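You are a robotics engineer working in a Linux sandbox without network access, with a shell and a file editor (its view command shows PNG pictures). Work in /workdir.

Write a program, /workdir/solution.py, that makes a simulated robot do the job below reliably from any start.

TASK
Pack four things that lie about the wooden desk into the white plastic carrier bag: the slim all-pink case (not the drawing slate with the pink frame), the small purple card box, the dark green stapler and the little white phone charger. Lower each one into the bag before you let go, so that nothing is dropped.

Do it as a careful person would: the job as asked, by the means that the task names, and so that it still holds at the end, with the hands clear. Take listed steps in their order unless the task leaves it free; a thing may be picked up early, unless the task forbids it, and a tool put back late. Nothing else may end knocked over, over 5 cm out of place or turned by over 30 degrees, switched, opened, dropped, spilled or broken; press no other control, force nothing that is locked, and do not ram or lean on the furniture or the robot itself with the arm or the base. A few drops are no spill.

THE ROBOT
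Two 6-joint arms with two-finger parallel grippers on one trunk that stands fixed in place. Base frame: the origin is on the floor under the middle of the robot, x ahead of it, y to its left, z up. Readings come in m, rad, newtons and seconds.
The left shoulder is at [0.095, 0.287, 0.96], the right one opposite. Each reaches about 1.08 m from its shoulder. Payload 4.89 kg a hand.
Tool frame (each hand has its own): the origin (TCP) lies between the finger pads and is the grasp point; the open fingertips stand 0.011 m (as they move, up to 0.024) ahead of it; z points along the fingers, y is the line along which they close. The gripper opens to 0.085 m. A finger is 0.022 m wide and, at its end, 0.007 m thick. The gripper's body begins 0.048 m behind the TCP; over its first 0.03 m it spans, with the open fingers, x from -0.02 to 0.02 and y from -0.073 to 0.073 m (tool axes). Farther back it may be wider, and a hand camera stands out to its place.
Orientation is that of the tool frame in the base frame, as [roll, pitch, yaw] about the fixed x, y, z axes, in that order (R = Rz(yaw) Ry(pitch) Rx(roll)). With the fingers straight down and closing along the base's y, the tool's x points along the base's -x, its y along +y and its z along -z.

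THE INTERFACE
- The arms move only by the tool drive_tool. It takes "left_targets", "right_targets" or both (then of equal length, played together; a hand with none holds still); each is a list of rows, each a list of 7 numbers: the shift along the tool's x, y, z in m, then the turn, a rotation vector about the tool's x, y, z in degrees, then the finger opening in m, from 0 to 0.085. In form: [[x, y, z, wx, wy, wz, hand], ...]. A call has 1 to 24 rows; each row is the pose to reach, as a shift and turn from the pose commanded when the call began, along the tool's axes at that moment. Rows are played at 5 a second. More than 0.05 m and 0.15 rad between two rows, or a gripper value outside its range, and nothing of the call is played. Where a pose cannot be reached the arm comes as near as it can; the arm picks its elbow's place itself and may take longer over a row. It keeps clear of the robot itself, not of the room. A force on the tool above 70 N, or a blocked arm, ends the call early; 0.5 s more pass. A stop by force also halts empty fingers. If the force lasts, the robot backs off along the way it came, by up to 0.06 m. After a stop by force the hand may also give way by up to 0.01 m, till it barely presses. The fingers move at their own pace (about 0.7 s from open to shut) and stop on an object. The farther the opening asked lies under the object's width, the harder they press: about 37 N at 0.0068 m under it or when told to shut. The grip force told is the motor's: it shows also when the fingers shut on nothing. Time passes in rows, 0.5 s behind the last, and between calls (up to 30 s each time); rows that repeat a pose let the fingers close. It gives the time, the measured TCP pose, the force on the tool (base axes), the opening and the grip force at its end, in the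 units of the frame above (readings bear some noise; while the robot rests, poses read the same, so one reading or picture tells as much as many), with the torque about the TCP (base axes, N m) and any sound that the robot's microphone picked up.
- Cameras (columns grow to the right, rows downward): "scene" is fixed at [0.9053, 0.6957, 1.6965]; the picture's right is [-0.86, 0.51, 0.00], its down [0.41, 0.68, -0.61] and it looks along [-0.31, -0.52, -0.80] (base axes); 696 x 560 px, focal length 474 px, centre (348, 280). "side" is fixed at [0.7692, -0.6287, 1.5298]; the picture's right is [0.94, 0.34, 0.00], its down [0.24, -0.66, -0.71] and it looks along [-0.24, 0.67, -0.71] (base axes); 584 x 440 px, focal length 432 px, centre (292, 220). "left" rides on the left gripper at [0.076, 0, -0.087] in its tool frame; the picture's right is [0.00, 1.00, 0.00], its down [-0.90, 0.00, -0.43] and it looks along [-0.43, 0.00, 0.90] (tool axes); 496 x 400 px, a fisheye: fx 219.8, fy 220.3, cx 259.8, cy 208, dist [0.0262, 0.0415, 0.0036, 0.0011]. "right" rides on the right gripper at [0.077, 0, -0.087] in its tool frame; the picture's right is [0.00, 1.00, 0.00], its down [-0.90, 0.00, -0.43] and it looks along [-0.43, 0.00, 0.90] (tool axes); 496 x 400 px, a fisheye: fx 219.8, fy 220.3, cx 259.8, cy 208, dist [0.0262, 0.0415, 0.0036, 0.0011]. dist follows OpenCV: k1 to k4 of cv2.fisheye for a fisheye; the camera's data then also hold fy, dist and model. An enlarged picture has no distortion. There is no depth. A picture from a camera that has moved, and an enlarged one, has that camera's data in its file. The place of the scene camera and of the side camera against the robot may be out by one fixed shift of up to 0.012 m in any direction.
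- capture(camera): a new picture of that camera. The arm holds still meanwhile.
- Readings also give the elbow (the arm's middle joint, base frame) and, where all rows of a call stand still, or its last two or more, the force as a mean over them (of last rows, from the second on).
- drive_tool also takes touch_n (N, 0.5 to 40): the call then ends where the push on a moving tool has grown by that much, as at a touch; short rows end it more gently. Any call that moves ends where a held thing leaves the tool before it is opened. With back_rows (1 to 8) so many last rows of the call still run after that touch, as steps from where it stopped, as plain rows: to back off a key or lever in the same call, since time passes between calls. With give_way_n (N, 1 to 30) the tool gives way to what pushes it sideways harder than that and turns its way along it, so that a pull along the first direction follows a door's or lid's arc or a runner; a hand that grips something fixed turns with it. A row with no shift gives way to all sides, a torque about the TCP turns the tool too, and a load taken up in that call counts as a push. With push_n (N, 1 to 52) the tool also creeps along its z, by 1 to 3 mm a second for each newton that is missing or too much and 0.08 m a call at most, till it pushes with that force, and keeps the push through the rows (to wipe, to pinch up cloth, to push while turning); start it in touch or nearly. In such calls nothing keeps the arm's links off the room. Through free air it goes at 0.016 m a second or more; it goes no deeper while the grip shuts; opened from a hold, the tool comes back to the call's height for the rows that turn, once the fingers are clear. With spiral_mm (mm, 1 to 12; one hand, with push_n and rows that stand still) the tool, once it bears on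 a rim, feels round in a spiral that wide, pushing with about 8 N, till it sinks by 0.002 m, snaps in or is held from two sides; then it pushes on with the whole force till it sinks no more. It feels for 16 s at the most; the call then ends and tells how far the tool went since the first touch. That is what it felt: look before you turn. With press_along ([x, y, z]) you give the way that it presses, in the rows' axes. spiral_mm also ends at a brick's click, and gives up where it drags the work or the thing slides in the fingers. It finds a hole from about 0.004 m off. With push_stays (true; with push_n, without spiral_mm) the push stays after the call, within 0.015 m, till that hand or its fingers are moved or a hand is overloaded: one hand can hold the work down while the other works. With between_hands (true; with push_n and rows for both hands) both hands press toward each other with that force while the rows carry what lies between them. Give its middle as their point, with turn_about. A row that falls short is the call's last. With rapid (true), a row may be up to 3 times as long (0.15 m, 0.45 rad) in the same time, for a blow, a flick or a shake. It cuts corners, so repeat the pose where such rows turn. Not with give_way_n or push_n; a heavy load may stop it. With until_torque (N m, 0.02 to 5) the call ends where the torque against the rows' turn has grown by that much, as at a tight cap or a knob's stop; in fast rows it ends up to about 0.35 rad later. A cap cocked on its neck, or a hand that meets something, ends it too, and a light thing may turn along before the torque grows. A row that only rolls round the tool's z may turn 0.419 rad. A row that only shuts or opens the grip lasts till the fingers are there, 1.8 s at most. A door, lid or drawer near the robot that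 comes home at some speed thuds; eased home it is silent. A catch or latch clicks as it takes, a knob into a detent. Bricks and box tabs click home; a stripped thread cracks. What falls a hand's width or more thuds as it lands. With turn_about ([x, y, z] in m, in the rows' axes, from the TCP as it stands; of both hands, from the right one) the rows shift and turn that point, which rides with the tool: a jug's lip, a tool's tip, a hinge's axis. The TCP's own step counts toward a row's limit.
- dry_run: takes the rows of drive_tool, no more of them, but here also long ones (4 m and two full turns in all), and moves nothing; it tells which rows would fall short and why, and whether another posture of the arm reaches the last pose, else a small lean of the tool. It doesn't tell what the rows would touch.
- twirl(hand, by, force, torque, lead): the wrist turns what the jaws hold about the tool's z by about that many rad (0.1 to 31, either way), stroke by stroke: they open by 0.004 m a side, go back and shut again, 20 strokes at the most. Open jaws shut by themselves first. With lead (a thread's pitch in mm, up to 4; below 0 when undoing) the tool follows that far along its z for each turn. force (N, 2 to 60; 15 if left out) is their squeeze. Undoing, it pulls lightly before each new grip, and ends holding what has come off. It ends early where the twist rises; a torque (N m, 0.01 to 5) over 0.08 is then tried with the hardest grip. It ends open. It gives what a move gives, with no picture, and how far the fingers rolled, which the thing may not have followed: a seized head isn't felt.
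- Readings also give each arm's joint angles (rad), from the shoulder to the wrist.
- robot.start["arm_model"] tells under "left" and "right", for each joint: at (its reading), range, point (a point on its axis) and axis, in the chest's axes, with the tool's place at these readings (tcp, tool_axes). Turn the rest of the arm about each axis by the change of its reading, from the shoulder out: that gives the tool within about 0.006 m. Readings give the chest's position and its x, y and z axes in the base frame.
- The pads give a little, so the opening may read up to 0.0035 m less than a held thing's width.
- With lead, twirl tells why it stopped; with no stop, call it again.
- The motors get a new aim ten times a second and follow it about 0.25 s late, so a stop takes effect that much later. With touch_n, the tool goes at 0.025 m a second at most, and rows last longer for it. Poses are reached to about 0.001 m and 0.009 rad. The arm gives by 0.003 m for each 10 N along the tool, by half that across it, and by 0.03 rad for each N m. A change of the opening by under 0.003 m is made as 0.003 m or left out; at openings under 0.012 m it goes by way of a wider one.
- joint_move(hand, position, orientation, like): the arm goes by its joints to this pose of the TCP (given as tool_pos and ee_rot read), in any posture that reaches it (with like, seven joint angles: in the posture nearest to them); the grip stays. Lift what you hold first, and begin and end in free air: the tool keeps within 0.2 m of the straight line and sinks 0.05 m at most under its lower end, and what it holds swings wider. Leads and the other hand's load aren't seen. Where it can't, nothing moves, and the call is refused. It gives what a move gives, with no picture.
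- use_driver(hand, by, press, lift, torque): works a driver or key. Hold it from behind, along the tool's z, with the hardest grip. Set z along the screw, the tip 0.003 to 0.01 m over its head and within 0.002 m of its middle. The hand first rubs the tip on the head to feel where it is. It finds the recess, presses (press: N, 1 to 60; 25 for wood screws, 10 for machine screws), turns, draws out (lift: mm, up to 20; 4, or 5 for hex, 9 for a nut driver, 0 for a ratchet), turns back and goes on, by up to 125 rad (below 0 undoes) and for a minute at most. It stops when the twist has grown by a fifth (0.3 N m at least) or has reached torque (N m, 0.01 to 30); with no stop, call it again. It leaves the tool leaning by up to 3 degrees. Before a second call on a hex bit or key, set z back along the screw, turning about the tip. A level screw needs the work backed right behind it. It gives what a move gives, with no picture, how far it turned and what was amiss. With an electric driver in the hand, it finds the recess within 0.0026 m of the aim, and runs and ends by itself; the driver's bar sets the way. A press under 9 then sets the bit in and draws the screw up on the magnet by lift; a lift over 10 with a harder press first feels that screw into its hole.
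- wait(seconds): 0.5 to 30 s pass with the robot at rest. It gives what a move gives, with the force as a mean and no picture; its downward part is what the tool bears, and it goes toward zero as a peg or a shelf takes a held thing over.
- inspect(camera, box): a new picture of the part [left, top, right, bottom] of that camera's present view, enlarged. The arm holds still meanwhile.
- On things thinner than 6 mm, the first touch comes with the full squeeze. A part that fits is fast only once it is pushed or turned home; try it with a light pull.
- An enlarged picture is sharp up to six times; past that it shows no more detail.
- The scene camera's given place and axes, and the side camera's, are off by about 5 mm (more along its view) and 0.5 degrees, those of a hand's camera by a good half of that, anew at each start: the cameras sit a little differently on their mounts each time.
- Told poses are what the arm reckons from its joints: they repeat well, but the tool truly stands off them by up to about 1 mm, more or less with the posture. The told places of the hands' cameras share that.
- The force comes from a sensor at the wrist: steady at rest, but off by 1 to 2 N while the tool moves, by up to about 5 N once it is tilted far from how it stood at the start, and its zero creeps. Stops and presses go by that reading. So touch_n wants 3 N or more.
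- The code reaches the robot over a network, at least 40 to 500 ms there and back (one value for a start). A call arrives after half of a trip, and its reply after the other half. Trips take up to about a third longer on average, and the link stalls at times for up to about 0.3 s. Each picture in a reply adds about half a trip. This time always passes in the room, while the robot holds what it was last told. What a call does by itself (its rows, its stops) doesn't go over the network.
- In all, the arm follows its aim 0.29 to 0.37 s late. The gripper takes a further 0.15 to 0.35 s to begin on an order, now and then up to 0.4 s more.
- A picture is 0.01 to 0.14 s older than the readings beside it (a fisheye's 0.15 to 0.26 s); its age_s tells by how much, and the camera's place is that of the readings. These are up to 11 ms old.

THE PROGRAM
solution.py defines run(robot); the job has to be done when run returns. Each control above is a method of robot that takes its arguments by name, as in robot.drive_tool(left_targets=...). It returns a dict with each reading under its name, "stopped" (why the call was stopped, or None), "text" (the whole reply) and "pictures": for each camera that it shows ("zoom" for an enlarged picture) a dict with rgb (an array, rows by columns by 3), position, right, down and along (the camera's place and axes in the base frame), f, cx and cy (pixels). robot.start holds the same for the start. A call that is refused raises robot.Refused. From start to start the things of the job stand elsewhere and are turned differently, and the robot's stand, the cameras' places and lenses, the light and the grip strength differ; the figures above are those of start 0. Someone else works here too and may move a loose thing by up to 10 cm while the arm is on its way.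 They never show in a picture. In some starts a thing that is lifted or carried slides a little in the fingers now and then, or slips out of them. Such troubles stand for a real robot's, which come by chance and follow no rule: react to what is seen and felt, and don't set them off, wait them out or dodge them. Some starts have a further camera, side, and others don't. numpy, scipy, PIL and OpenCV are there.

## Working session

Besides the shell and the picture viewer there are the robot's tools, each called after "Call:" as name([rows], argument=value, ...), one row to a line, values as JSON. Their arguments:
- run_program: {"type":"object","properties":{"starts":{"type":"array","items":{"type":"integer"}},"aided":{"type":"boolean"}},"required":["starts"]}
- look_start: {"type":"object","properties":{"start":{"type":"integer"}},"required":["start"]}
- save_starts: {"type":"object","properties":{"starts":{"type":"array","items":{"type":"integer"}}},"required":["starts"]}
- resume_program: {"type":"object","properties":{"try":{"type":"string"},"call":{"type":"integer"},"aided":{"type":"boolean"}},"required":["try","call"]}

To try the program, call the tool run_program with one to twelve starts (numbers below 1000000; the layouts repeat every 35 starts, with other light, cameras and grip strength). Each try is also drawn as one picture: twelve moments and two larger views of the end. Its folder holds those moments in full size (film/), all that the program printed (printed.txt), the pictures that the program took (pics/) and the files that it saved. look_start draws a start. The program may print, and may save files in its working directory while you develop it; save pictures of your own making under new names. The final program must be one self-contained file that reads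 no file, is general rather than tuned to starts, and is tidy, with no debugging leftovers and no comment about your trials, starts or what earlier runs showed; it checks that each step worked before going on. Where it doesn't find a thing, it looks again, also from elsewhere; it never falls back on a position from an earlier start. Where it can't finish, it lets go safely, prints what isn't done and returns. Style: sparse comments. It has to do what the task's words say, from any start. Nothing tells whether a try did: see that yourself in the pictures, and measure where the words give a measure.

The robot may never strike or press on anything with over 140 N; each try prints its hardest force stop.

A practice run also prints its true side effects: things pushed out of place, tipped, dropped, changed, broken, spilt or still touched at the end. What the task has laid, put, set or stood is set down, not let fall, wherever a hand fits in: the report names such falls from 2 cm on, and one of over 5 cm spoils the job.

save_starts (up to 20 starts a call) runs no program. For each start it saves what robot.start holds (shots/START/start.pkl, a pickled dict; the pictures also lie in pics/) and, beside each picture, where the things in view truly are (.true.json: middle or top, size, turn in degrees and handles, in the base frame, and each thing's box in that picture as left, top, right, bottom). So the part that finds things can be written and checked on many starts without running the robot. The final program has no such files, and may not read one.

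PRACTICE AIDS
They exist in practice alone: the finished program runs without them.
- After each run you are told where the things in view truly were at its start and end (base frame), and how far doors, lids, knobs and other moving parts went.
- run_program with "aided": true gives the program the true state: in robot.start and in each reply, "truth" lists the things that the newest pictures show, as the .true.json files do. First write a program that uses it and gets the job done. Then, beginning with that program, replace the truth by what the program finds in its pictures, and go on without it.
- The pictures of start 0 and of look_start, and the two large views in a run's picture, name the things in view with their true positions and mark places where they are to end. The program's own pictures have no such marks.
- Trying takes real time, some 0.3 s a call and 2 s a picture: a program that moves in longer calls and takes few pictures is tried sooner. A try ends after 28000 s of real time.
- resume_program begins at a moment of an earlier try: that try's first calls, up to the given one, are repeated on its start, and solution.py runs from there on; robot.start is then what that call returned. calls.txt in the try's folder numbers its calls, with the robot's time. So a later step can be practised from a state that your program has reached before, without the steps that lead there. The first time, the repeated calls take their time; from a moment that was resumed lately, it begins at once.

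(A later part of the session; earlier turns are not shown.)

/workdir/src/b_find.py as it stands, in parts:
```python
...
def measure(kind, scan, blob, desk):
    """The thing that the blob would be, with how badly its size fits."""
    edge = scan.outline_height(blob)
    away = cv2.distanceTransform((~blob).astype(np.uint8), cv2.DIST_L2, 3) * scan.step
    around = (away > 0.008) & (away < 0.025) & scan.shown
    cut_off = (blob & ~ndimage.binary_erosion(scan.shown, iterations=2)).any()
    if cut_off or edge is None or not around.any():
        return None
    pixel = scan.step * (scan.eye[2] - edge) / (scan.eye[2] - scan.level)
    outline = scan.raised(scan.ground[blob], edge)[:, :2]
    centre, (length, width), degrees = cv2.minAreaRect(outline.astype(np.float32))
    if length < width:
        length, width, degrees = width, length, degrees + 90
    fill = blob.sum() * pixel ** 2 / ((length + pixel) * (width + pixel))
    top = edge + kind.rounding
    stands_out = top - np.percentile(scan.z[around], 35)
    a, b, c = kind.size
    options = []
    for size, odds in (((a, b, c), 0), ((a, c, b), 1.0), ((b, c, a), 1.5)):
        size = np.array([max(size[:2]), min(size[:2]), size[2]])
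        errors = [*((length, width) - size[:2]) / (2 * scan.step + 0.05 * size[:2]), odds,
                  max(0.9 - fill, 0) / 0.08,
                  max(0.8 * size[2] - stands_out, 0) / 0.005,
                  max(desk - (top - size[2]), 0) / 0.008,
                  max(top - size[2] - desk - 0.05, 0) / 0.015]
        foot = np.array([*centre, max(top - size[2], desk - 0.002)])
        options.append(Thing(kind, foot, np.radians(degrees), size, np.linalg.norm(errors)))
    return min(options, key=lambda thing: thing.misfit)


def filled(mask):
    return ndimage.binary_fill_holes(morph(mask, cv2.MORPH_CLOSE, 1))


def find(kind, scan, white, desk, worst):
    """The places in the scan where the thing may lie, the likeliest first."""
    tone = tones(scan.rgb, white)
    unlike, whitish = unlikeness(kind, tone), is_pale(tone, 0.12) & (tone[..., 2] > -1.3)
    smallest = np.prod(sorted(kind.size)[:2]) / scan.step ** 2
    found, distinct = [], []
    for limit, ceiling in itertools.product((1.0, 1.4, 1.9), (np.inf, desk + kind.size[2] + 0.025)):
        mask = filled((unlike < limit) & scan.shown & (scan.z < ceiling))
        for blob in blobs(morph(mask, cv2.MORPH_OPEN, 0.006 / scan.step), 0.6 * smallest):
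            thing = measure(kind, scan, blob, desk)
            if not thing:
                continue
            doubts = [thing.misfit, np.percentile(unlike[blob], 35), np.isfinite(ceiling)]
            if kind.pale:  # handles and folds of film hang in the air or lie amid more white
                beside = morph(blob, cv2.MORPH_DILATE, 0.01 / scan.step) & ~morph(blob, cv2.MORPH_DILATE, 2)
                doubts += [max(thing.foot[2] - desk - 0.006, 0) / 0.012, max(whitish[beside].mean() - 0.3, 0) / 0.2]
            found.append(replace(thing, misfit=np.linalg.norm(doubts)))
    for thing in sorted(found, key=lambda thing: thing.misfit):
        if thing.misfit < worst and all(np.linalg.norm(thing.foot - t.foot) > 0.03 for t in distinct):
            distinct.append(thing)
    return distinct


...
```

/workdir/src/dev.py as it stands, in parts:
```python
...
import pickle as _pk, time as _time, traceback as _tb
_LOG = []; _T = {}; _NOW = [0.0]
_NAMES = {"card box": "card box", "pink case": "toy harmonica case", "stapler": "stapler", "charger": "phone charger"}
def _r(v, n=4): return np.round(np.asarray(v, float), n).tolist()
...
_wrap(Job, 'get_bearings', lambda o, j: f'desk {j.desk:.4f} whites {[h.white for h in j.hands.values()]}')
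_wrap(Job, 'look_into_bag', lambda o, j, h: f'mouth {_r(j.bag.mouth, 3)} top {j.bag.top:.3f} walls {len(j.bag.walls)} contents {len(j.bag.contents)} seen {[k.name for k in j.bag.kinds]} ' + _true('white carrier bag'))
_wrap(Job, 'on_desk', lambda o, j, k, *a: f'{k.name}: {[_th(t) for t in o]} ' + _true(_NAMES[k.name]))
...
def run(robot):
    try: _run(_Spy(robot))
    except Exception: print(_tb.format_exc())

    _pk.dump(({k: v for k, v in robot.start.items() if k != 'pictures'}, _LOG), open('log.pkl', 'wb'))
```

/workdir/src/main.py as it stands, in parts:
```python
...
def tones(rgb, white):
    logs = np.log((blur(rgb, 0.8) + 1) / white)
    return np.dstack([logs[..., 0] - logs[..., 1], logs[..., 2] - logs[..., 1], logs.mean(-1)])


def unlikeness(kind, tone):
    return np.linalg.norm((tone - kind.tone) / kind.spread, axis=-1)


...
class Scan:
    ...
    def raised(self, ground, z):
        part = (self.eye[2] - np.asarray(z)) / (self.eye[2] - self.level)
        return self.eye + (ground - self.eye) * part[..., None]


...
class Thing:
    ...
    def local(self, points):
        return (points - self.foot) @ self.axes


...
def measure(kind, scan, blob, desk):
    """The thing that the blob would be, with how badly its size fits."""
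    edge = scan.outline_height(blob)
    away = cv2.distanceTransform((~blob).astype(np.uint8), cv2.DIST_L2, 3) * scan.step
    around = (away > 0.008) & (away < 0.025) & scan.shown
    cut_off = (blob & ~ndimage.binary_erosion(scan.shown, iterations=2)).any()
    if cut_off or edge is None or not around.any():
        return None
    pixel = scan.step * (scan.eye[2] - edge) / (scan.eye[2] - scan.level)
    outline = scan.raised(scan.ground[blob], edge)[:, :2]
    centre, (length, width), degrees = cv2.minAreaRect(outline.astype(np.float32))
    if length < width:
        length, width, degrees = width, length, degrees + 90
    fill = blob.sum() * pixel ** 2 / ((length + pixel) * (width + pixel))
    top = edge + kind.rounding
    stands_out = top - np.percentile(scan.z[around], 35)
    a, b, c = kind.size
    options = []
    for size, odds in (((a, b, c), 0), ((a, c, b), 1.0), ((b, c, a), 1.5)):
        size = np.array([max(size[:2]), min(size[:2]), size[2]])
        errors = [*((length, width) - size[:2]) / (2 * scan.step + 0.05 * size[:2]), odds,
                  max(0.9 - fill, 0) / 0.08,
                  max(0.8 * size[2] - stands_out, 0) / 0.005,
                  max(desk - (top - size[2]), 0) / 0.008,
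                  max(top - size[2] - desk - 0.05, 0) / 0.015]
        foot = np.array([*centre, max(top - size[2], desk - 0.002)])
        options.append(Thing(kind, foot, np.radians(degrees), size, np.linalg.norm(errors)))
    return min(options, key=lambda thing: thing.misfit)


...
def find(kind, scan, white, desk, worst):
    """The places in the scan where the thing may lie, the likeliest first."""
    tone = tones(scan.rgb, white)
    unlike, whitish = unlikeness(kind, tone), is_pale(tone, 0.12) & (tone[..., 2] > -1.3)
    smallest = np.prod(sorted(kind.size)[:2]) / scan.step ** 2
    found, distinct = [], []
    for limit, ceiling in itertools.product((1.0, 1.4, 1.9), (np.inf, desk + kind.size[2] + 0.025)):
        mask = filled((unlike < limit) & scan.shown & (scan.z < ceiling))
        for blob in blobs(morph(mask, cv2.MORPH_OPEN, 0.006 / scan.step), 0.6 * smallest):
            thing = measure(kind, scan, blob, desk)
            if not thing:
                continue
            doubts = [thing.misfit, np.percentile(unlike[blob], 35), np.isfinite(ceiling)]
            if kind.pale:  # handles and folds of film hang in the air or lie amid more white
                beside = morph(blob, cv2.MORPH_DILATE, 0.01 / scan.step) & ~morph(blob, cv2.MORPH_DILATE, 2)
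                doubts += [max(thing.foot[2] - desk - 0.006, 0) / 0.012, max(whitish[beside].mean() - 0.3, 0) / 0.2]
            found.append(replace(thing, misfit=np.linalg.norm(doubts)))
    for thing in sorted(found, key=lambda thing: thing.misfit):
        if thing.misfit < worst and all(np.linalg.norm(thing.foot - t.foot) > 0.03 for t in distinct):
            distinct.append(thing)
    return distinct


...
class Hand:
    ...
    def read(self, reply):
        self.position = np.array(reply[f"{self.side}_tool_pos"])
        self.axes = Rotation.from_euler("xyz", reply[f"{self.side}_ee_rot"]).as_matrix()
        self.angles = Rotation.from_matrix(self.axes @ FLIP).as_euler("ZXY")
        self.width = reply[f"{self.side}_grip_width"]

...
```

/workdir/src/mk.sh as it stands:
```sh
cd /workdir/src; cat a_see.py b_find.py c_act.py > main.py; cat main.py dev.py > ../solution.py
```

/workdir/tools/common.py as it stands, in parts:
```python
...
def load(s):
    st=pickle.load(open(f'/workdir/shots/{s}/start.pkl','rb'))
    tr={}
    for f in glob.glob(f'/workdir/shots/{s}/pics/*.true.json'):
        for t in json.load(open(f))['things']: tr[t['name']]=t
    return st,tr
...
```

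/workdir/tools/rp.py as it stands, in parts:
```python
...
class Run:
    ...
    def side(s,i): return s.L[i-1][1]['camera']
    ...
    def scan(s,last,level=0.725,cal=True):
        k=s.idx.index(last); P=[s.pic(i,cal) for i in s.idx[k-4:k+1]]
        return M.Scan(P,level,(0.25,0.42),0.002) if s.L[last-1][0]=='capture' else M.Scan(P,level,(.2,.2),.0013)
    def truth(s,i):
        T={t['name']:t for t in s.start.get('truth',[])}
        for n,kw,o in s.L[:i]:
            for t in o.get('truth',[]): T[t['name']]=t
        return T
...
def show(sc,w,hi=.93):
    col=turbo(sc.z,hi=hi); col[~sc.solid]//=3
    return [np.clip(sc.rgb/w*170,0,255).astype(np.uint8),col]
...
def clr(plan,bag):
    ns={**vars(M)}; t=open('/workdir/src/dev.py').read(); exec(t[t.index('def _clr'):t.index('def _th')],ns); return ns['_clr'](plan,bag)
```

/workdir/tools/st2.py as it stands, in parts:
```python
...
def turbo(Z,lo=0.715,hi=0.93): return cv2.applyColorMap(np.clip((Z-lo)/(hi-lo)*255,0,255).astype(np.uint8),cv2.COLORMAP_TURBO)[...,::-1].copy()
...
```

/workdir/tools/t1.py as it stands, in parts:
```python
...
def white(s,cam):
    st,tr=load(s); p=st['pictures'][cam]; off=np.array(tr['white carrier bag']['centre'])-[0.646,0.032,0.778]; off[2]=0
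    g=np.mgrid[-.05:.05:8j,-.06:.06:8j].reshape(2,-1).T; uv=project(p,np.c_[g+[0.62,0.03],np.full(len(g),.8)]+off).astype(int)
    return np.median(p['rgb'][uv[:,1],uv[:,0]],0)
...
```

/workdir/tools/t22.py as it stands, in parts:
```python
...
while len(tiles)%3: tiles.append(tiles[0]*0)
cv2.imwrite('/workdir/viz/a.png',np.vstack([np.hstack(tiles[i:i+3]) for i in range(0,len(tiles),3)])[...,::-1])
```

View /workdir/runs/013_start32/film.png

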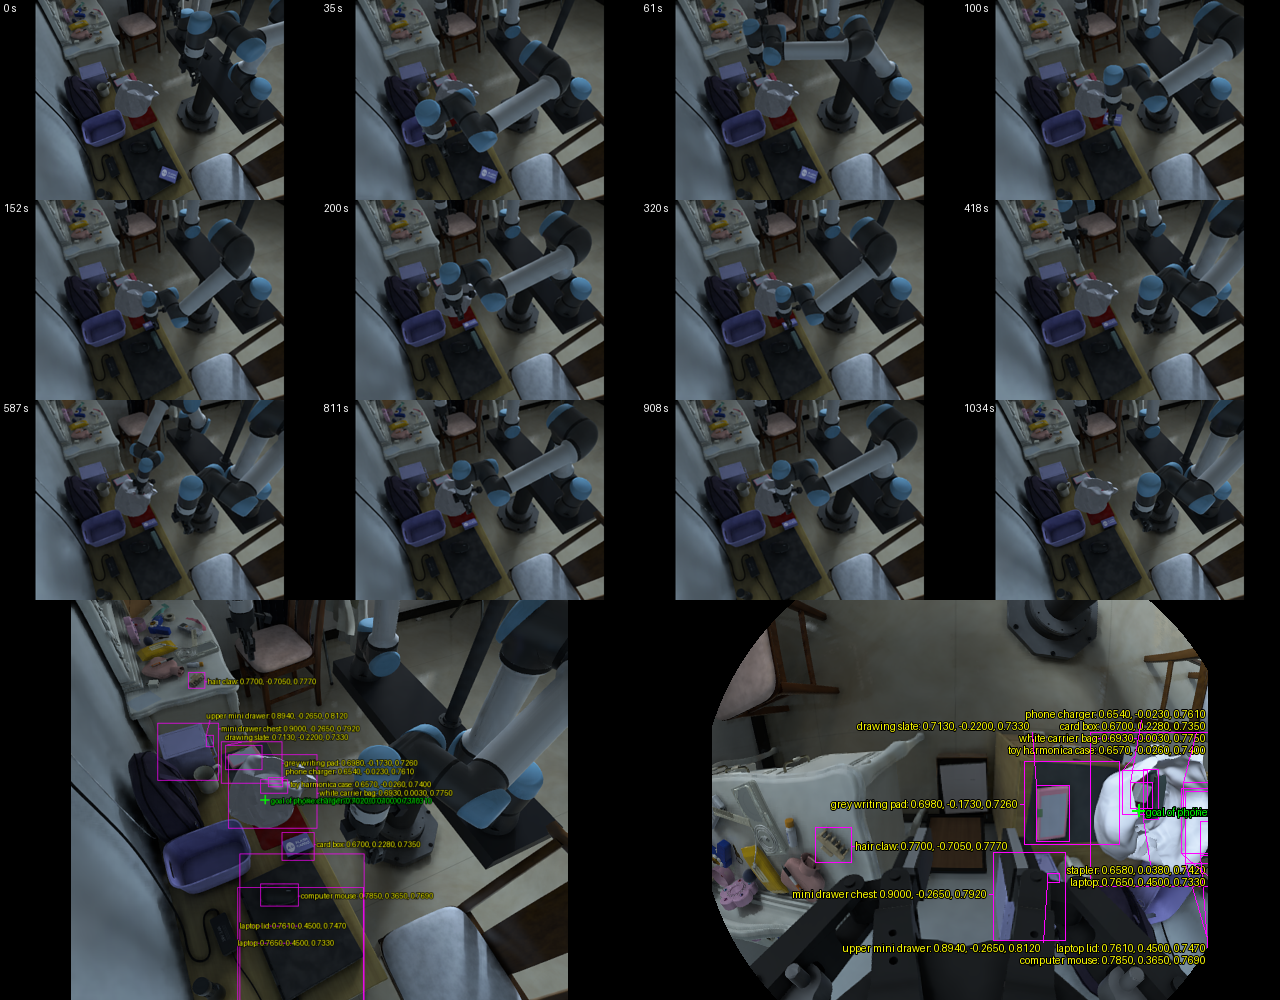

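```bash
cd /workdir/tools && grep -n -E "FAULT|scan|charger" ../runs/013_start35/printed.txt | cut -c1-170 | sed -n 14,30p; cat > t24.py <<'EOF'
from rp import *
name,last=sys.argv[1],int(sys.argv[2]); k=[k for k in M.KINDS if k.name.startswith(sys.argv[3])][0]
r=Run(name); sc=r.scan(last); w=r.white[r.side(last)]
tone=M.tones(sc.rgb,w); u=M.unlikeness(k,tone)
a,b=show(sc,w,hi=.79); c=turbo(u,lo=0,hi=3); d=turbo(tone[...,2],lo=-1,hi=.5)
print(M.find(k,sc,w,.725,9))
cv2.imwrite('/workdir/viz/a.png',np.hstack([a,b,c,d])[...,::-1])
EOF
```

```text
42:  FAULT slip charger 11 [0. 0. 0.]
44:  FAULT dropped at [ 0.688 -0.218  0.997]
47:[144-154 t=269 cpu=0.8] scan right eye [0.595, 0.025, 1.112] yaw 0.00 {}
49:[154-164 t=281 cpu=0.8] scan right eye [0.69, -0.219, 1.112] yaw 0.00 {}
50:[164-164 t=281 cpu=0.1] on_desk charger: [] TRUE [0.678, -0.225, 0.75] yaw -81.0 tilt 0 z [0.739, 0.761] 
51:[164-174 t=291 cpu=0.7] scan right eye [0.681, -0.12, 1.112] yaw 0.00 {'wide': True}
52:[174-174 t=291 cpu=0.1] on_desk charger: ['charger [0.7814, -0.1574, 0.7556] yaw 31 size [0.034, 0.022, 0.04] misfit 3.95'] TRUE [0.678, -0.225, 0.75] yaw -81.0 tilt 0
53:[174-184 t=303 cpu=0.9] scan right eye [0.782, -0.159, 1.113] yaw -0.80 {}
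54:[184-184 t=303 cpu=0.1] on_desk charger: [] TRUE [0.678, -0.225, 0.75] yaw -81.0 tilt 0 z [0.739, 0.761] 
55:[185-195 t=317 cpu=0.7] scan left eye [0.746, 0.42, 1.116] yaw -0.00 {'wide': True}
56:[195-195 t=317 cpu=0.1] on_desk charger: [] TRUE [0.678, -0.225, 0.75] yaw -81.0 tilt 0 z [0.739, 0.761] 
57:[195-205 t=328 cpu=0.7] scan left eye [0.656, 0.2, 1.116] yaw -0.00 {'wide': True}
58:[205-205 t=328 cpu=0.1] on_desk charger: ['charger [0.8022, -0.133, 0.7375] yaw 117 size [0.04, 0.022, 0.034] misfit 3.98'] TRUE [0.678, -0.225, 0.75] yaw -81.0 tilt 0
59:[206-216 t=343 cpu=0.8] scan right eye [0.8, -0.134, 1.113] yaw -1.57 {}
60:[216-216 t=343 cpu=0.1] on_desk charger: [] TRUE [0.678, -0.225, 0.75] yaw -81.0 tilt 0 z [0.739, 0.761] 
61:[216-226 t=356 cpu=0.7] scan right eye [0.741, -0.301, 1.112] yaw 0.00 {'wide': True}
62:[226-226 t=356 cpu=0.1] on_desk charger: [] TRUE [0.678, -0.225, 0.75] yaw -81.0 tilt 0 z [0.739, 0.761] 
```

```bash
cd /workdir/tools && python t24.py 013_start35 164 ch
```

```text
[]
```

View /workdir/viz/a.png

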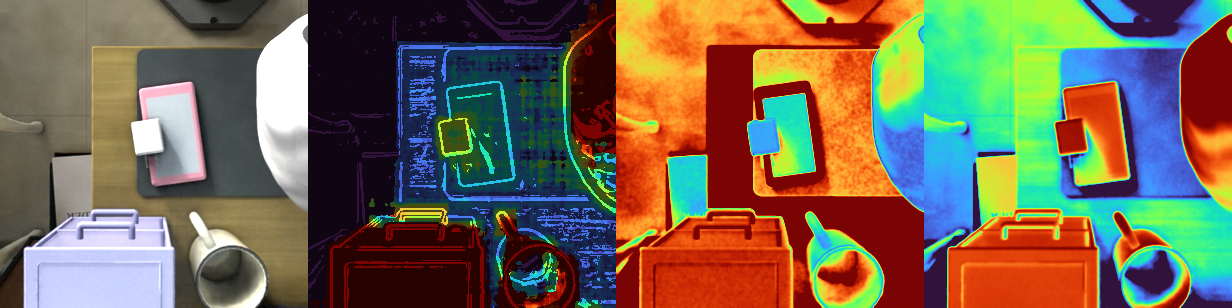

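```bash
cd /workdir && python - <<'EOF'
p='src/b_find.py'; s=open(p).read()
s=s.replace('''    for limit, ceiling in itertools.product((1.0, 1.4, 1.9), (np.inf, desk + kind.size[2] + 0.025)):
        mask = filled((unlike < limit) & scan.shown & (scan.z < ceiling))
''','''    # A cut by height parts a thing from what has its colour above or under it.
    layers = (scan.shown, 0), (scan.z < desk + kind.size[2] + 0.025, 1), (scan.z > desk + 0.02, 1)
    for limit, (layer, cut) in itertools.product((1.0, 1.4, 1.9), layers):
        mask = filled((unlike < limit) & scan.shown & layer)
''')
s=s.replace("np.percentile(unlike[blob], 35), np.isfinite(ceiling)]","np.percentile(unlike[blob], 35), cut]")
open(p,'w').write(s)
EOF
sh src/mk.sh; cd tools; python t24.py 013_start35 164 ch; python t24.py 013_start35 174 ch;  cat > t25.py <<'EOF'
from rp import *
NM={"card box": "card box", "pink case": "toy harmonica case", "stapler": "stapler", "charger": "phone charger"}
for name in sys.argv[1:]:
    r=Run(name); bad=[]; good={}
    for last,side,wide in r.scans[2:] if len(r.scans)<25 else r.scans[2:25]:
        sc=r.scan(last); T=r.truth(last); mouth=np.array(T['white carrier bag']['centre'][:2])-[.045,.005]
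        for k in M.KINDS:
            if NM[k.name] not in T: continue
            for t in M.find(k,sc,r.white[side],.725,2.9):
                if np.linalg.norm(t.foot[:2]-mouth)<.1: continue
                e=np.linalg.norm(t.foot[:2]-T[NM[k.name]]['centre'][:2])
                if e>.02: bad.append(f'{last}{"w" if wide else ""}:{k.name[:4]}@{t.foot.round(3)}={t.misfit:.2f}')
                elif not wide: good.setdefault(k.name[:4],[]).append(round(t.misfit,1))
    print(name,{k:(min(v),max(v)) for k,v in good.items()},bad,flush=True)
EOF
python t25.py 010_start4 010_start5 011_start10 011_start12 011_start14 012_start17 012_start19 012_start22 013_start35 > /tmp/a.txt & python t25.py 010_start7 010_start2 011_start11 011_start13 011_start15 012_start16 012_start25 012_start28 013_start36 > /tmp/b.txt; wait; cat /tmp/a.txt /tmp/b.txt | sed 's/np.float64//g'
```

```text
[Thing(kind=Kind(name='charger', size=(0.04, 0.034, 0.022), tone=(-0.01, -0.03, 0.1), spread=(0.07, 0.09, 0.55), lane=-0.027, rounding=0.007, prongs=0.016, bears=True, pale=True), foot=array([ 0.66517377, -0.22676139,  0.73938632]), yaw=np.float64(0.038442218509021804), size=array([0.04 , 0.034, 0.022]), misfit=np.float64(3.2598254940486435), roll=0.0)]
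[Thing(kind=Kind(name='charger', size=(0.04, 0.034, 0.022), tone=(-0.01, -0.03, 0.1), spread=(0.07, 0.09, 0.55), lane=-0.027, rounding=0.007, prongs=0.016, bears=True, pale=True), foot=array([ 0.66666698, -0.22628199,  0.73938791]), yaw=np.float64(3.141592653589793), size=array([0.04 , 0.034, 0.022]), misfit=np.float64(2.5547505592650426), roll=0.0), Thing(kind=Kind(name='charger', size=(0.04, 0.034, 0.022), tone=(-0.01, -0.03, 0.1), spread=(0.07, 0.09, 0.55), lane=-0.027, rounding=0.007, prongs=0.016, bears=True, pale=True), foot=array([0.59695405, 0.08279227, 0.73367834]), yaw=np.float64(1.5707963267948966), size=array([0.04 , 0.034, 0.022]), misfit=np.float64(3.066348634788412), roll=0.0), Thing(kind=Kind(name='charger', size=(0.04, 0.034, 0.022), tone=(-0.01, -0.03, 0.1), spread=(0.07, 0.09, 0.55), lane=-0.027, rounding=0.007, prongs=0.016, bears=True, pale=True), foot=array([ 0.78355616, -0.15772095,  0.75032685]), yaw=np.float64(0.46364759064071176), size=array([0.034, 0.022, 0.04 ]), misfit=np.float64(3.600259724297396), roll=0.0)]
010_start4 {'card': ((0.9), (0.9)), 'pink': ((0.3), (0.3)), 'char': ((0.5), (0.7))} []
010_start5 {'card': ((0.9), (0.9))} ['122:char@[ 0.535 -0.005  0.746]=2.63', '279:char@[0.588 0.147 0.729]=1.77']
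011_start10 {'card': ((1.2), (1.2)), 'pink': ((0.2), (0.2)), 'char': ((0.3), (1.2)), 'stap': ((0.4), (0.9))} []
011_start12 {'card': ((0.8), (0.8)), 'pink': ((0.1), (0.1)), 'char': ((0.3), (0.9)), 'stap': ((0.5), (0.5))} []
011_start14 {'card': ((0.7), (0.7)), 'pink': ((0.3), (0.3)), 'char': ((0.4), (0.4)), 'stap': ((0.6), (0.6))} []
012_start17 {'card': ((0.8), (0.8)), 'pink': ((0.2), (0.3)), 'char': ((0.3), (1.2)), 'stap': ((0.6), (0.6))} []
012_start19 {'card': ((0.9), (0.9)), 'stap': ((0.3), (1.2)), 'pink': ((0.3), (0.3)), 'char': ((0.4), (1.1))} []
012_start22 {'card': ((0.9), (0.9)), 'pink': ((0.1), (0.1)), 'char': ((0.4), (1.3)), 'stap': ((0.5), (0.5))} []
013_start35 {'card': ((0.8), (0.8)), 'pink': ((0.4), (0.4)), 'char': ((0.7), (2.4)), 'stap': ((0.5), (0.5))} ['216:card@[ 0.85  -0.197  0.766]=2.70']
010_start7 {'card': ((0.8), (0.8)), 'pink': ((0.2), (0.2)), 'char': ((0.4), (1.0)), 'stap': ((0.3), (0.3))} []
010_start2 {'card': ((1.0), (1.0)), 'pink': ((0.4), (0.4)), 'char': ((0.2), (0.9)), 'stap': ((0.5), (0.5))} []
011_start11 {'card': ((1.0), (1.0)), 'pink': ((0.3), (0.3)), 'char': ((0.5), (1.0)), 'stap': ((0.5), (0.5))} []
011_start13 {'card': ((0.7), (0.7)), 'pink': ((0.3), (0.3)), 'char': ((0.2), (0.8)), 'stap': ((0.4), (0.4))} []
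011_start15 {'card': ((0.8), (0.8)), 'pink': ((0.4), (0.4)), 'char': ((0.3), (0.8)), 'stap': ((0.7), (0.7))} []
012_start16 {'card': ((1.8), (1.8)), 'stap': ((0.7), (1.7)), 'pink': ((0.4), (0.4)), 'char': ((0.7), (0.8))} []
012_start25 {'card': ((0.7), (0.7)), 'pink': ((0.5), (0.5)), 'char': ((0.6), (0.8)), 'stap': ((0.5), (0.5))} []
012_start28 {'card': ((0.7), (0.7)), 'pink': ((0.2), (0.2)), 'char': ((0.3), (0.8)), 'stap': ((0.5), (0.5))} []
013_start36 {'card': ((1.1), (1.1)), 'stap': ((0.6), (1.0)), 'pink': ((0.3), (0.3)), 'char': ((0.6), (1.0))} []
```

```bash
cd /workdir/tools && cat > t26.py <<'EOF'
from rp import *
import inspect
src=inspect.getsource(M.find).replace("found.append(","print(' ',limit,cut,thing.foot.round(3),thing.size,np.round(doubts,2)) if np.linalg.norm(doubts)<4.5 and np.linalg.norm(thing.foot[:2]-AT)<.04 else 0; found.append(")
src2=inspect.getsource(M.measure).replace("    return min(","    if np.linalg.norm(centre-AT)<.04 and length<.13: print('   m',round(length,4),round(width,4),round(fill,2),round(top,4),round(stands_out,4))\n    return min(")
ns=dict(vars(M)); exec(src,ns); exec(src2,ns)
for a in sys.argv[1:]:
    name,last,kn,x,y=a.split(':'); last=int(last); ns['AT']=np.array([float(x),float(y)]); k=[k for k in M.KINDS if k.name.startswith(kn)][0]
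    r=Run(name); print(a); ns['find'](k,r.scan(last),r.white[r.side(last)],.725,9)
EOF
grep "on_desk card" ../runs/012_start16/printed.txt | cut -c1-200; python t26.py 013_start35:164:ch:.67:-.225 010_start5:279:ch:.588:.147
```

```text
[48-48 t=64 cpu=0.1] on_desk card box: [] TRUE [0.787, 0.494, 0.76] yaw -85.0 tilt 0 z [0.75, 0.77] 
[48-48 t=64 cpu=0.1] on_desk card box: ['card box [0.7893, 0.4968, 0.7507] yaw 95 size [0.09, 0.06, 0.02] misfit 1.01'] TRUE [0.787, 0.494, 0.76] yaw -85.0 tilt 0 z [0.75, 0.77] 
[58-58 t=75 cpu=0.0] on_desk card box: ['card box [0.7875, 0.4943, 0.7508] yaw 95 size [0.09, 0.06, 0.02] misfit 1.90'] TRUE [0.787, 0.494, 0.76] yaw -85.0 tilt 0 z [0.75, 0.77] 
013_start35:164:ch:.67:-.225
   m 0.0913 0.0504 0.58 0.761 0.0291
   m 0.0913 0.0504 0.58 0.761 0.0291
   m 0.05 0.0356 0.78 0.7614 0.0305
  1.0 1 [ 0.665 -0.227  0.739] [0.04  0.034 0.022] [2.69 0.65 1.   0.7  1.22]
   m 0.0974 0.0761 0.66 0.7504 0.0194
   m 0.0974 0.0761 0.66 0.7504 0.0194
   m 0.0517 0.0421 0.73 0.7611 0.0302
  1.4 1 [ 0.664 -0.224  0.739] [0.04  0.034 0.022] [3.82 0.65 1.   0.68 1.34]
   m 0.0981 0.0772 0.79 0.7502 0.0197
   m 0.0981 0.0772 0.79 0.7502 0.0197
   m 0.0497 0.0458 0.75 0.7597 0.0287
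  1.9 1 [ 0.665 -0.222  0.738] [0.04  0.034 0.022] [3.92 0.65 1.   0.55 1.31]
010_start5:279:ch:.588:.147
   m 0.0371 0.0215 0.84 0.7627 0.3829
  1.0 0 [0.588 0.147 0.729] [0.04  0.022 0.034] [1.43 0.99 0.   0.   0.34]
```

```bash
cd /workdir && sed -i 's/itertools.product((1.0, 1.4, 1.9), layers)/itertools.product((0.75, 1.0, 1.4, 1.9), layers)/' src/b_find.py && sh src/mk.sh && cd tools && python t26.py 013_start35:164:ch:.67:-.225 012_start16:58:ca:.787:.494 | head -40;  grep -h "on_desk" -A1 ../runs/01[123]_*/printed.txt | grep -B1 plan_packing | grep on_desk | sed -E "s/.*on_desk ([a-z ]*):.*misfit ([0-9.]*)'.*/\1 \2/" | awk '{k=$1; v=$NF; a[k]=a[k]" "v} END{for(k in a) print k, a[k]}'
```

```text
013_start35:164:ch:.67:-.225
   m 0.0399 0.0331 0.85 0.76 0.0277
  0.75 0 [ 0.669 -0.226  0.738] [0.04  0.034 0.022] [0.66 0.65 0.   0.58 1.27]
   m 0.0399 0.0331 0.85 0.76 0.0277
  0.75 1 [ 0.669 -0.226  0.738] [0.04  0.034 0.022] [0.66 0.65 1.   0.58 1.27]
   m 0.0399 0.0331 0.85 0.76 0.0277
  0.75 1 [ 0.669 -0.226  0.738] [0.04  0.034 0.022] [0.66 0.65 1.   0.58 1.27]
   m 0.0913 0.0504 0.58 0.761 0.0291
   m 0.0913 0.0504 0.58 0.761 0.0291
   m 0.05 0.0356 0.78 0.7614 0.0305
  1.0 1 [ 0.665 -0.227  0.739] [0.04  0.034 0.022] [2.69 0.65 1.   0.7  1.22]
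   m 0.0974 0.0761 0.66 0.7504 0.0194
   m 0.0974 0.0761 0.66 0.7504 0.0194
   m 0.0517 0.0421 0.73 0.7611 0.0302
  1.4 1 [ 0.664 -0.224  0.739] [0.04  0.034 0.022] [3.82 0.65 1.   0.68 1.34]
   m 0.0981 0.0772 0.79 0.7502 0.0197
   m 0.0981 0.0772 0.79 0.7502 0.0197
   m 0.0497 0.0458 0.75 0.7597 0.0287
  1.9 1 [ 0.665 -0.222  0.738] [0.04  0.034 0.022] [3.92 0.65 1.   0.55 1.31]
012_start16:58:ca:.787:.494
   m 0.0905 0.0607 0.95 0.7709 0.0088
  1.0 0 [0.787 0.494 0.751] [0.09 0.06 0.02] [1.45 1.05 0.  ]
   m 0.0905 0.0607 0.95 0.7709 0.0088
  1.0 1 [0.787 0.494 0.751] [0.09 0.06 0.02] [1.45 1.05 1.  ]
   m 0.0919 0.062 0.95 0.7707 0.0089
  1.4 0 [0.788 0.494 0.751] [0.09 0.06 0.02] [1.49 1.05 0.  ]
   m 0.0919 0.062 0.95 0.7707 0.0089
  1.4 1 [0.788 0.494 0.751] [0.09 0.06 0.02] [1.49 1.05 1.  ]
   m 0.0934 0.0638 0.94 0.7705 0.0093
  1.9 0 [0.787 0.494 0.751] [0.09 0.06 0.02] [1.57 1.06 0.  ]
   m 0.0934 0.0638 0.94 0.7705 0.0093
  1.9 1 [0.787 0.494 0.751] [0.09 0.06 0.02] [1.57 1.06 1.  ]
stapler  0.41 0.39 0.42 0.43 0.46 0.68 0.74 0.69 0.60 0.59 0.34 1.09 0.47 0.92 0.80 0.59 0.46 0.61 0.48 0.50 0.40 0.50 0.51 0.45 0.45 0.47 0.53 0.55 0.68 0.64
pink  0.26 0.29 0.27 0.15 0.30 0.24 0.35 0.39 0.23 0.30 0.32 0.28 0.37 0.39 0.42 0.30 0.15 0.27 0.45 0.28 0.33 0.22 0.28 0.29 0.26 0.31 0.24 0.51 0.42 0.32
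card  1.13 1.00 0.84 0.74 0.74 0.80 1.90 0.85 1.03 0.87 0.89 0.86 0.78 0.73 0.83 0.94 0.70 0.82 1.02 0.89 0.80 0.96 0.96 0.96 0.87 0.93 0.90 0.88 1.00 0.96 0.80 0.89 0.85 0.75 0.77 0.83 0.88 0.93 0.84 1.14
charger  0.41 0.61 0.51 0.55 3.15 0.48 0.76 0.34 3.72 0.74 0.38 0.36 0.97 0.64 0.30 3.85 0.32 3.47 3.87 0.24 0.57 0.44 0.43 0.36 0.66 0.55
```

```bash
cd /workdir/tools && cat > t27.py <<'EOF'
from rp import *
import pickle
for f in sorted(glob.glob('/workdir/cache/*.pkl')):
    out=[]
    for d in pickle.load(open(f,'rb')):
        sc,th=d['scan'],d['thing']
        if d['kind'][0] not in 'cs' or d['kind']=='charger': continue
        q=th.local(sc.raised(sc.ground,th.foot[2]+th.size[2])); away=np.linalg.norm(np.maximum(np.abs(q[...,:2])-th.size[:2]/2,0),axis=-1)
        top=th.foot[2]+th.size[2]
        out.append(d['kind'][:4]+' '+' '.join(f'{(top-np.percentile(sc.z[(away>a)&(away<b)&sc.shown],p))*1000:3.0f}' for a,b,p in((.008,.025,35),(.008,.025,20),(.01,.04,35),(.01,.04,20))))
        if d['kind'][0]=='c':
            t=M.tones(sc.rgb,d['white'])[(away==0)]; out.append(str(np.round(np.median(t,0),2)))
    print(os.path.basename(f)[:-4],*out)
EOF
python t27.py
```

```text
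011_start10 card  16  20  20  25 [-0.03  0.4  -0.27] stap  45  56  55  63
011_start11 card  22  29  29  38 [-0.02  0.38  0.09] stap  55  58  57  61
011_start12 card  36  46  44 225 [-0.02  0.4  -0.27] stap  57 111  62  75
011_start13 card  27  38  41  46 [-0.02  0.39 -0.28] stap  59 119  60  64
011_start14 card  17  21  21  23 [-0.01  0.39 -0.1 ] stap  64  65  64  65
011_start15 card  21  28  25  28 [-0.02  0.37 -0.57] stap  49  62  62  64
012_start16 card  10  14  14  19 [-0.03  0.42  0.07] stap  40  45  43  57
012_start17 card  17  22  21  25 [-0.02  0.39 -0.47] stap  43  49  49  63
012_start18 card  30  40  39  44 [-0.04  0.41 -0.4 ] stap  56  61  59  61
012_start19 card  28  36  32  42 [-0.02  0.41 -0.25] stap  62  77  65 176
012_start21 card  26  38  40  45 [-0.02  0.39 -0.08] stap  31  39  35  46
012_start22 card  46 315 212 379 [-0.02  0.4  -0.27] stap  55  65  60  65
012_start23 card  21  23  21  26 [-0.02  0.39 -0.21] stap  37  42  39  45
012_start25 card  22  25  25  39 [-0.02  0.38 -0.13] stap  41  45  45  60
012_start26 card  35  49  40  48 [-0.01  0.39 -0.08] stap  46  59  59  64
012_start27 card  16  21  21  25 [-0.03  0.39 -0.54] stap  46  57  55  64
012_start28 card  28  41  39  43 [-0.02  0.39 -0.25] stap  53  60  57  62
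012_start29 card  26  32  26  37 [-0.02  0.37 -0.02] stap  54  61  61  63
```

```bash
cd /workdir && sed -i 's/around = (away > 0.008) \& (away < 0.025) \& scan.shown/around = (away > 0.008) \& (away < 0.035) \& scan.shown/; s/np.percentile(scan.z\[around\], 35)/np.percentile(scan.z[around], 25)/' src/b_find.py && grep -n "around" src/b_find.py && sh src/mk.sh && cd tools && (python t25.py 010_start4 010_start5 011_start10 011_start12 011_start14 012_start17 012_start19 012_start22 013_start35 013_start30 > /tmp/a.txt & python t25.py 010_start7 010_start2 011_start11 011_start13 011_start15 012_start16 012_start25 012_start28 013_start36 013_start34 > /tmp/b.txt; wait; cat /tmp/a.txt /tmp/b.txt | sed 's/np.float64//g; s/[()]//g')
```

```text
83:    around = (away > 0.008) & (away < 0.035) & scan.shown
85:    if cut_off or edge is None or not around.any():
94:    stands_out = top - np.percentile(scan.z[around], 25)
010_start4 {'card': 0.8, 0.8, 'pink': 0.3, 0.3, 'char': 0.5, 0.7} ['133:card@[ 0.718 -0.144  0.723]=2.71']
010_start5 {'card': 0.9, 0.9} ['122:char@[ 0.535 -0.005  0.746]=2.63', '279:char@[0.588 0.147 0.729]=1.77']
011_start10 {'card': 0.8, 0.8, 'pink': 0.2, 0.2, 'char': 0.3, 0.3, 'stap': 0.4, 0.6} []
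011_start12 {'card': 0.8, 0.8, 'pink': 0.1, 0.1, 'char': 0.3, 0.3, 'stap': 0.5, 0.5} []
011_start14 {'card': 0.7, 0.7, 'pink': 0.3, 0.3, 'char': 0.4, 1.7, 'stap': 0.6, 0.6} []
012_start17 {'card': 0.8, 0.8, 'pink': 0.2, 0.3, 'char': 0.3, 1.2, 'stap': 0.6, 0.6} []
012_start19 {'card': 0.9, 0.9, 'stap': 0.3, 1.1, 'pink': 0.3, 0.3, 'char': 0.4, 1.1} []
012_start22 {'card': 0.9, 0.9, 'pink': 0.1, 0.1, 'char': 0.3, 1.0, 'stap': 0.5, 0.5} []
013_start35 {'card': 0.8, 0.8, 'pink': 0.4, 0.4, 'char': 0.7, 1.9, 'stap': 0.5, 0.5} ['205w:card@[0.765 0.19  0.771]=2.77', '216:card@[ 0.85  -0.197  0.766]=2.70']
013_start30 {'card': 0.8, 0.8, 'pink': 0.3, 0.3, 'char': 0.2, 0.9, 'stap': 0.4, 0.4} []
010_start7 {'card': 0.8, 0.8, 'pink': 0.2, 0.2, 'char': 0.4, 0.9, 'stap': 0.3, 0.3} []
010_start2 {'card': 0.9, 0.9, 'pink': 0.4, 0.4, 'char': 0.2, 0.8, 'stap': 0.5, 0.5} []
011_start11 {'card': 1.0, 1.0, 'pink': 0.3, 0.3, 'char': 0.5, 0.9, 'stap': 0.5, 0.5} ['96:card@[ 0.668 -0.195  0.723]=2.85']
011_start13 {'card': 0.7, 0.7, 'pink': 0.3, 0.3, 'char': 0.2, 0.5, 'stap': 0.4, 0.4} []
011_start15 {'card': 0.8, 0.8, 'pink': 0.4, 0.4, 'char': 0.3, 0.8, 'stap': 0.7, 0.7} []
012_start16 {'card': 1.2, 1.2, 'stap': 0.7, 1.7, 'pink': 0.4, 0.4, 'char': 0.6, 0.8} []
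012_start25 {'card': 0.7, 0.7, 'pink': 0.5, 0.5, 'char': 0.6, 0.8, 'stap': 0.5, 0.5} []
012_start28 {'card': 0.7, 0.7, 'pink': 0.2, 0.2, 'char': 0.3, 0.8, 'stap': 0.5, 0.5} ['58:char@[0.852 0.612 0.744]=2.73']
013_start36 {'card': 1.1, 1.1, 'stap': 0.6, 1.0, 'pink': 0.3, 0.3, 'char': 0.6, 0.7} []
013_start34 {'card': 0.9, 0.9, 'pink': 0.3, 0.3, 'char': 0.2, 0.8, 'stap': 0.5, 0.5} ['189w:card@[0.771 0.225 0.755]=2.36']
```

```bash
cd /workdir && python - <<'EOF'
p='src/dev.py'; s=open(p).read()
s=s.replace("_LOG = [];","_OUT = []; _print = print\ndef print(*a): _OUT.append(' '.join(map(str, a)))\n_LOG = [];")
s=s.replace("    _pk.dump(","""    open('dev.txt', 'w').write('\\n'.join(_OUT) + '\\n'); t = '\\n'.join(_OUT)
    _print('picks', t.count('] pick True'), 'failed', t.count('] pick False'), 'kept', t.count('released False'), _OUT[-1][-600:])
    _pk.dump(""")
open(p,'w').write(s)
EOF
sh src/mk.sh; tail -8 solution.py; cat > tools/fix.sh <<'EOF'
for d in /workdir/runs/*/; do [ -f $d/dev.txt ] && cp $d/dev.txt $d/printed.txt; done; true
EOF
```

```text
_run = run
def run(robot):
    try: _run(_Spy(robot))
    except Exception: print(_tb.format_exc())

    open('dev.txt', 'w').write('\n'.join(_OUT) + '\n'); t = '\n'.join(_OUT)
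    _print('picks', t.count('] pick True'), 'failed', t.count('] pick False'), 'kept', t.count('released False'), _OUT[-1][-600:])
    _pk.dump(({k: v for k, v in robot.start.items() if k != 'pictures'}, _LOG), open('log.pkl', 'wb'))
```

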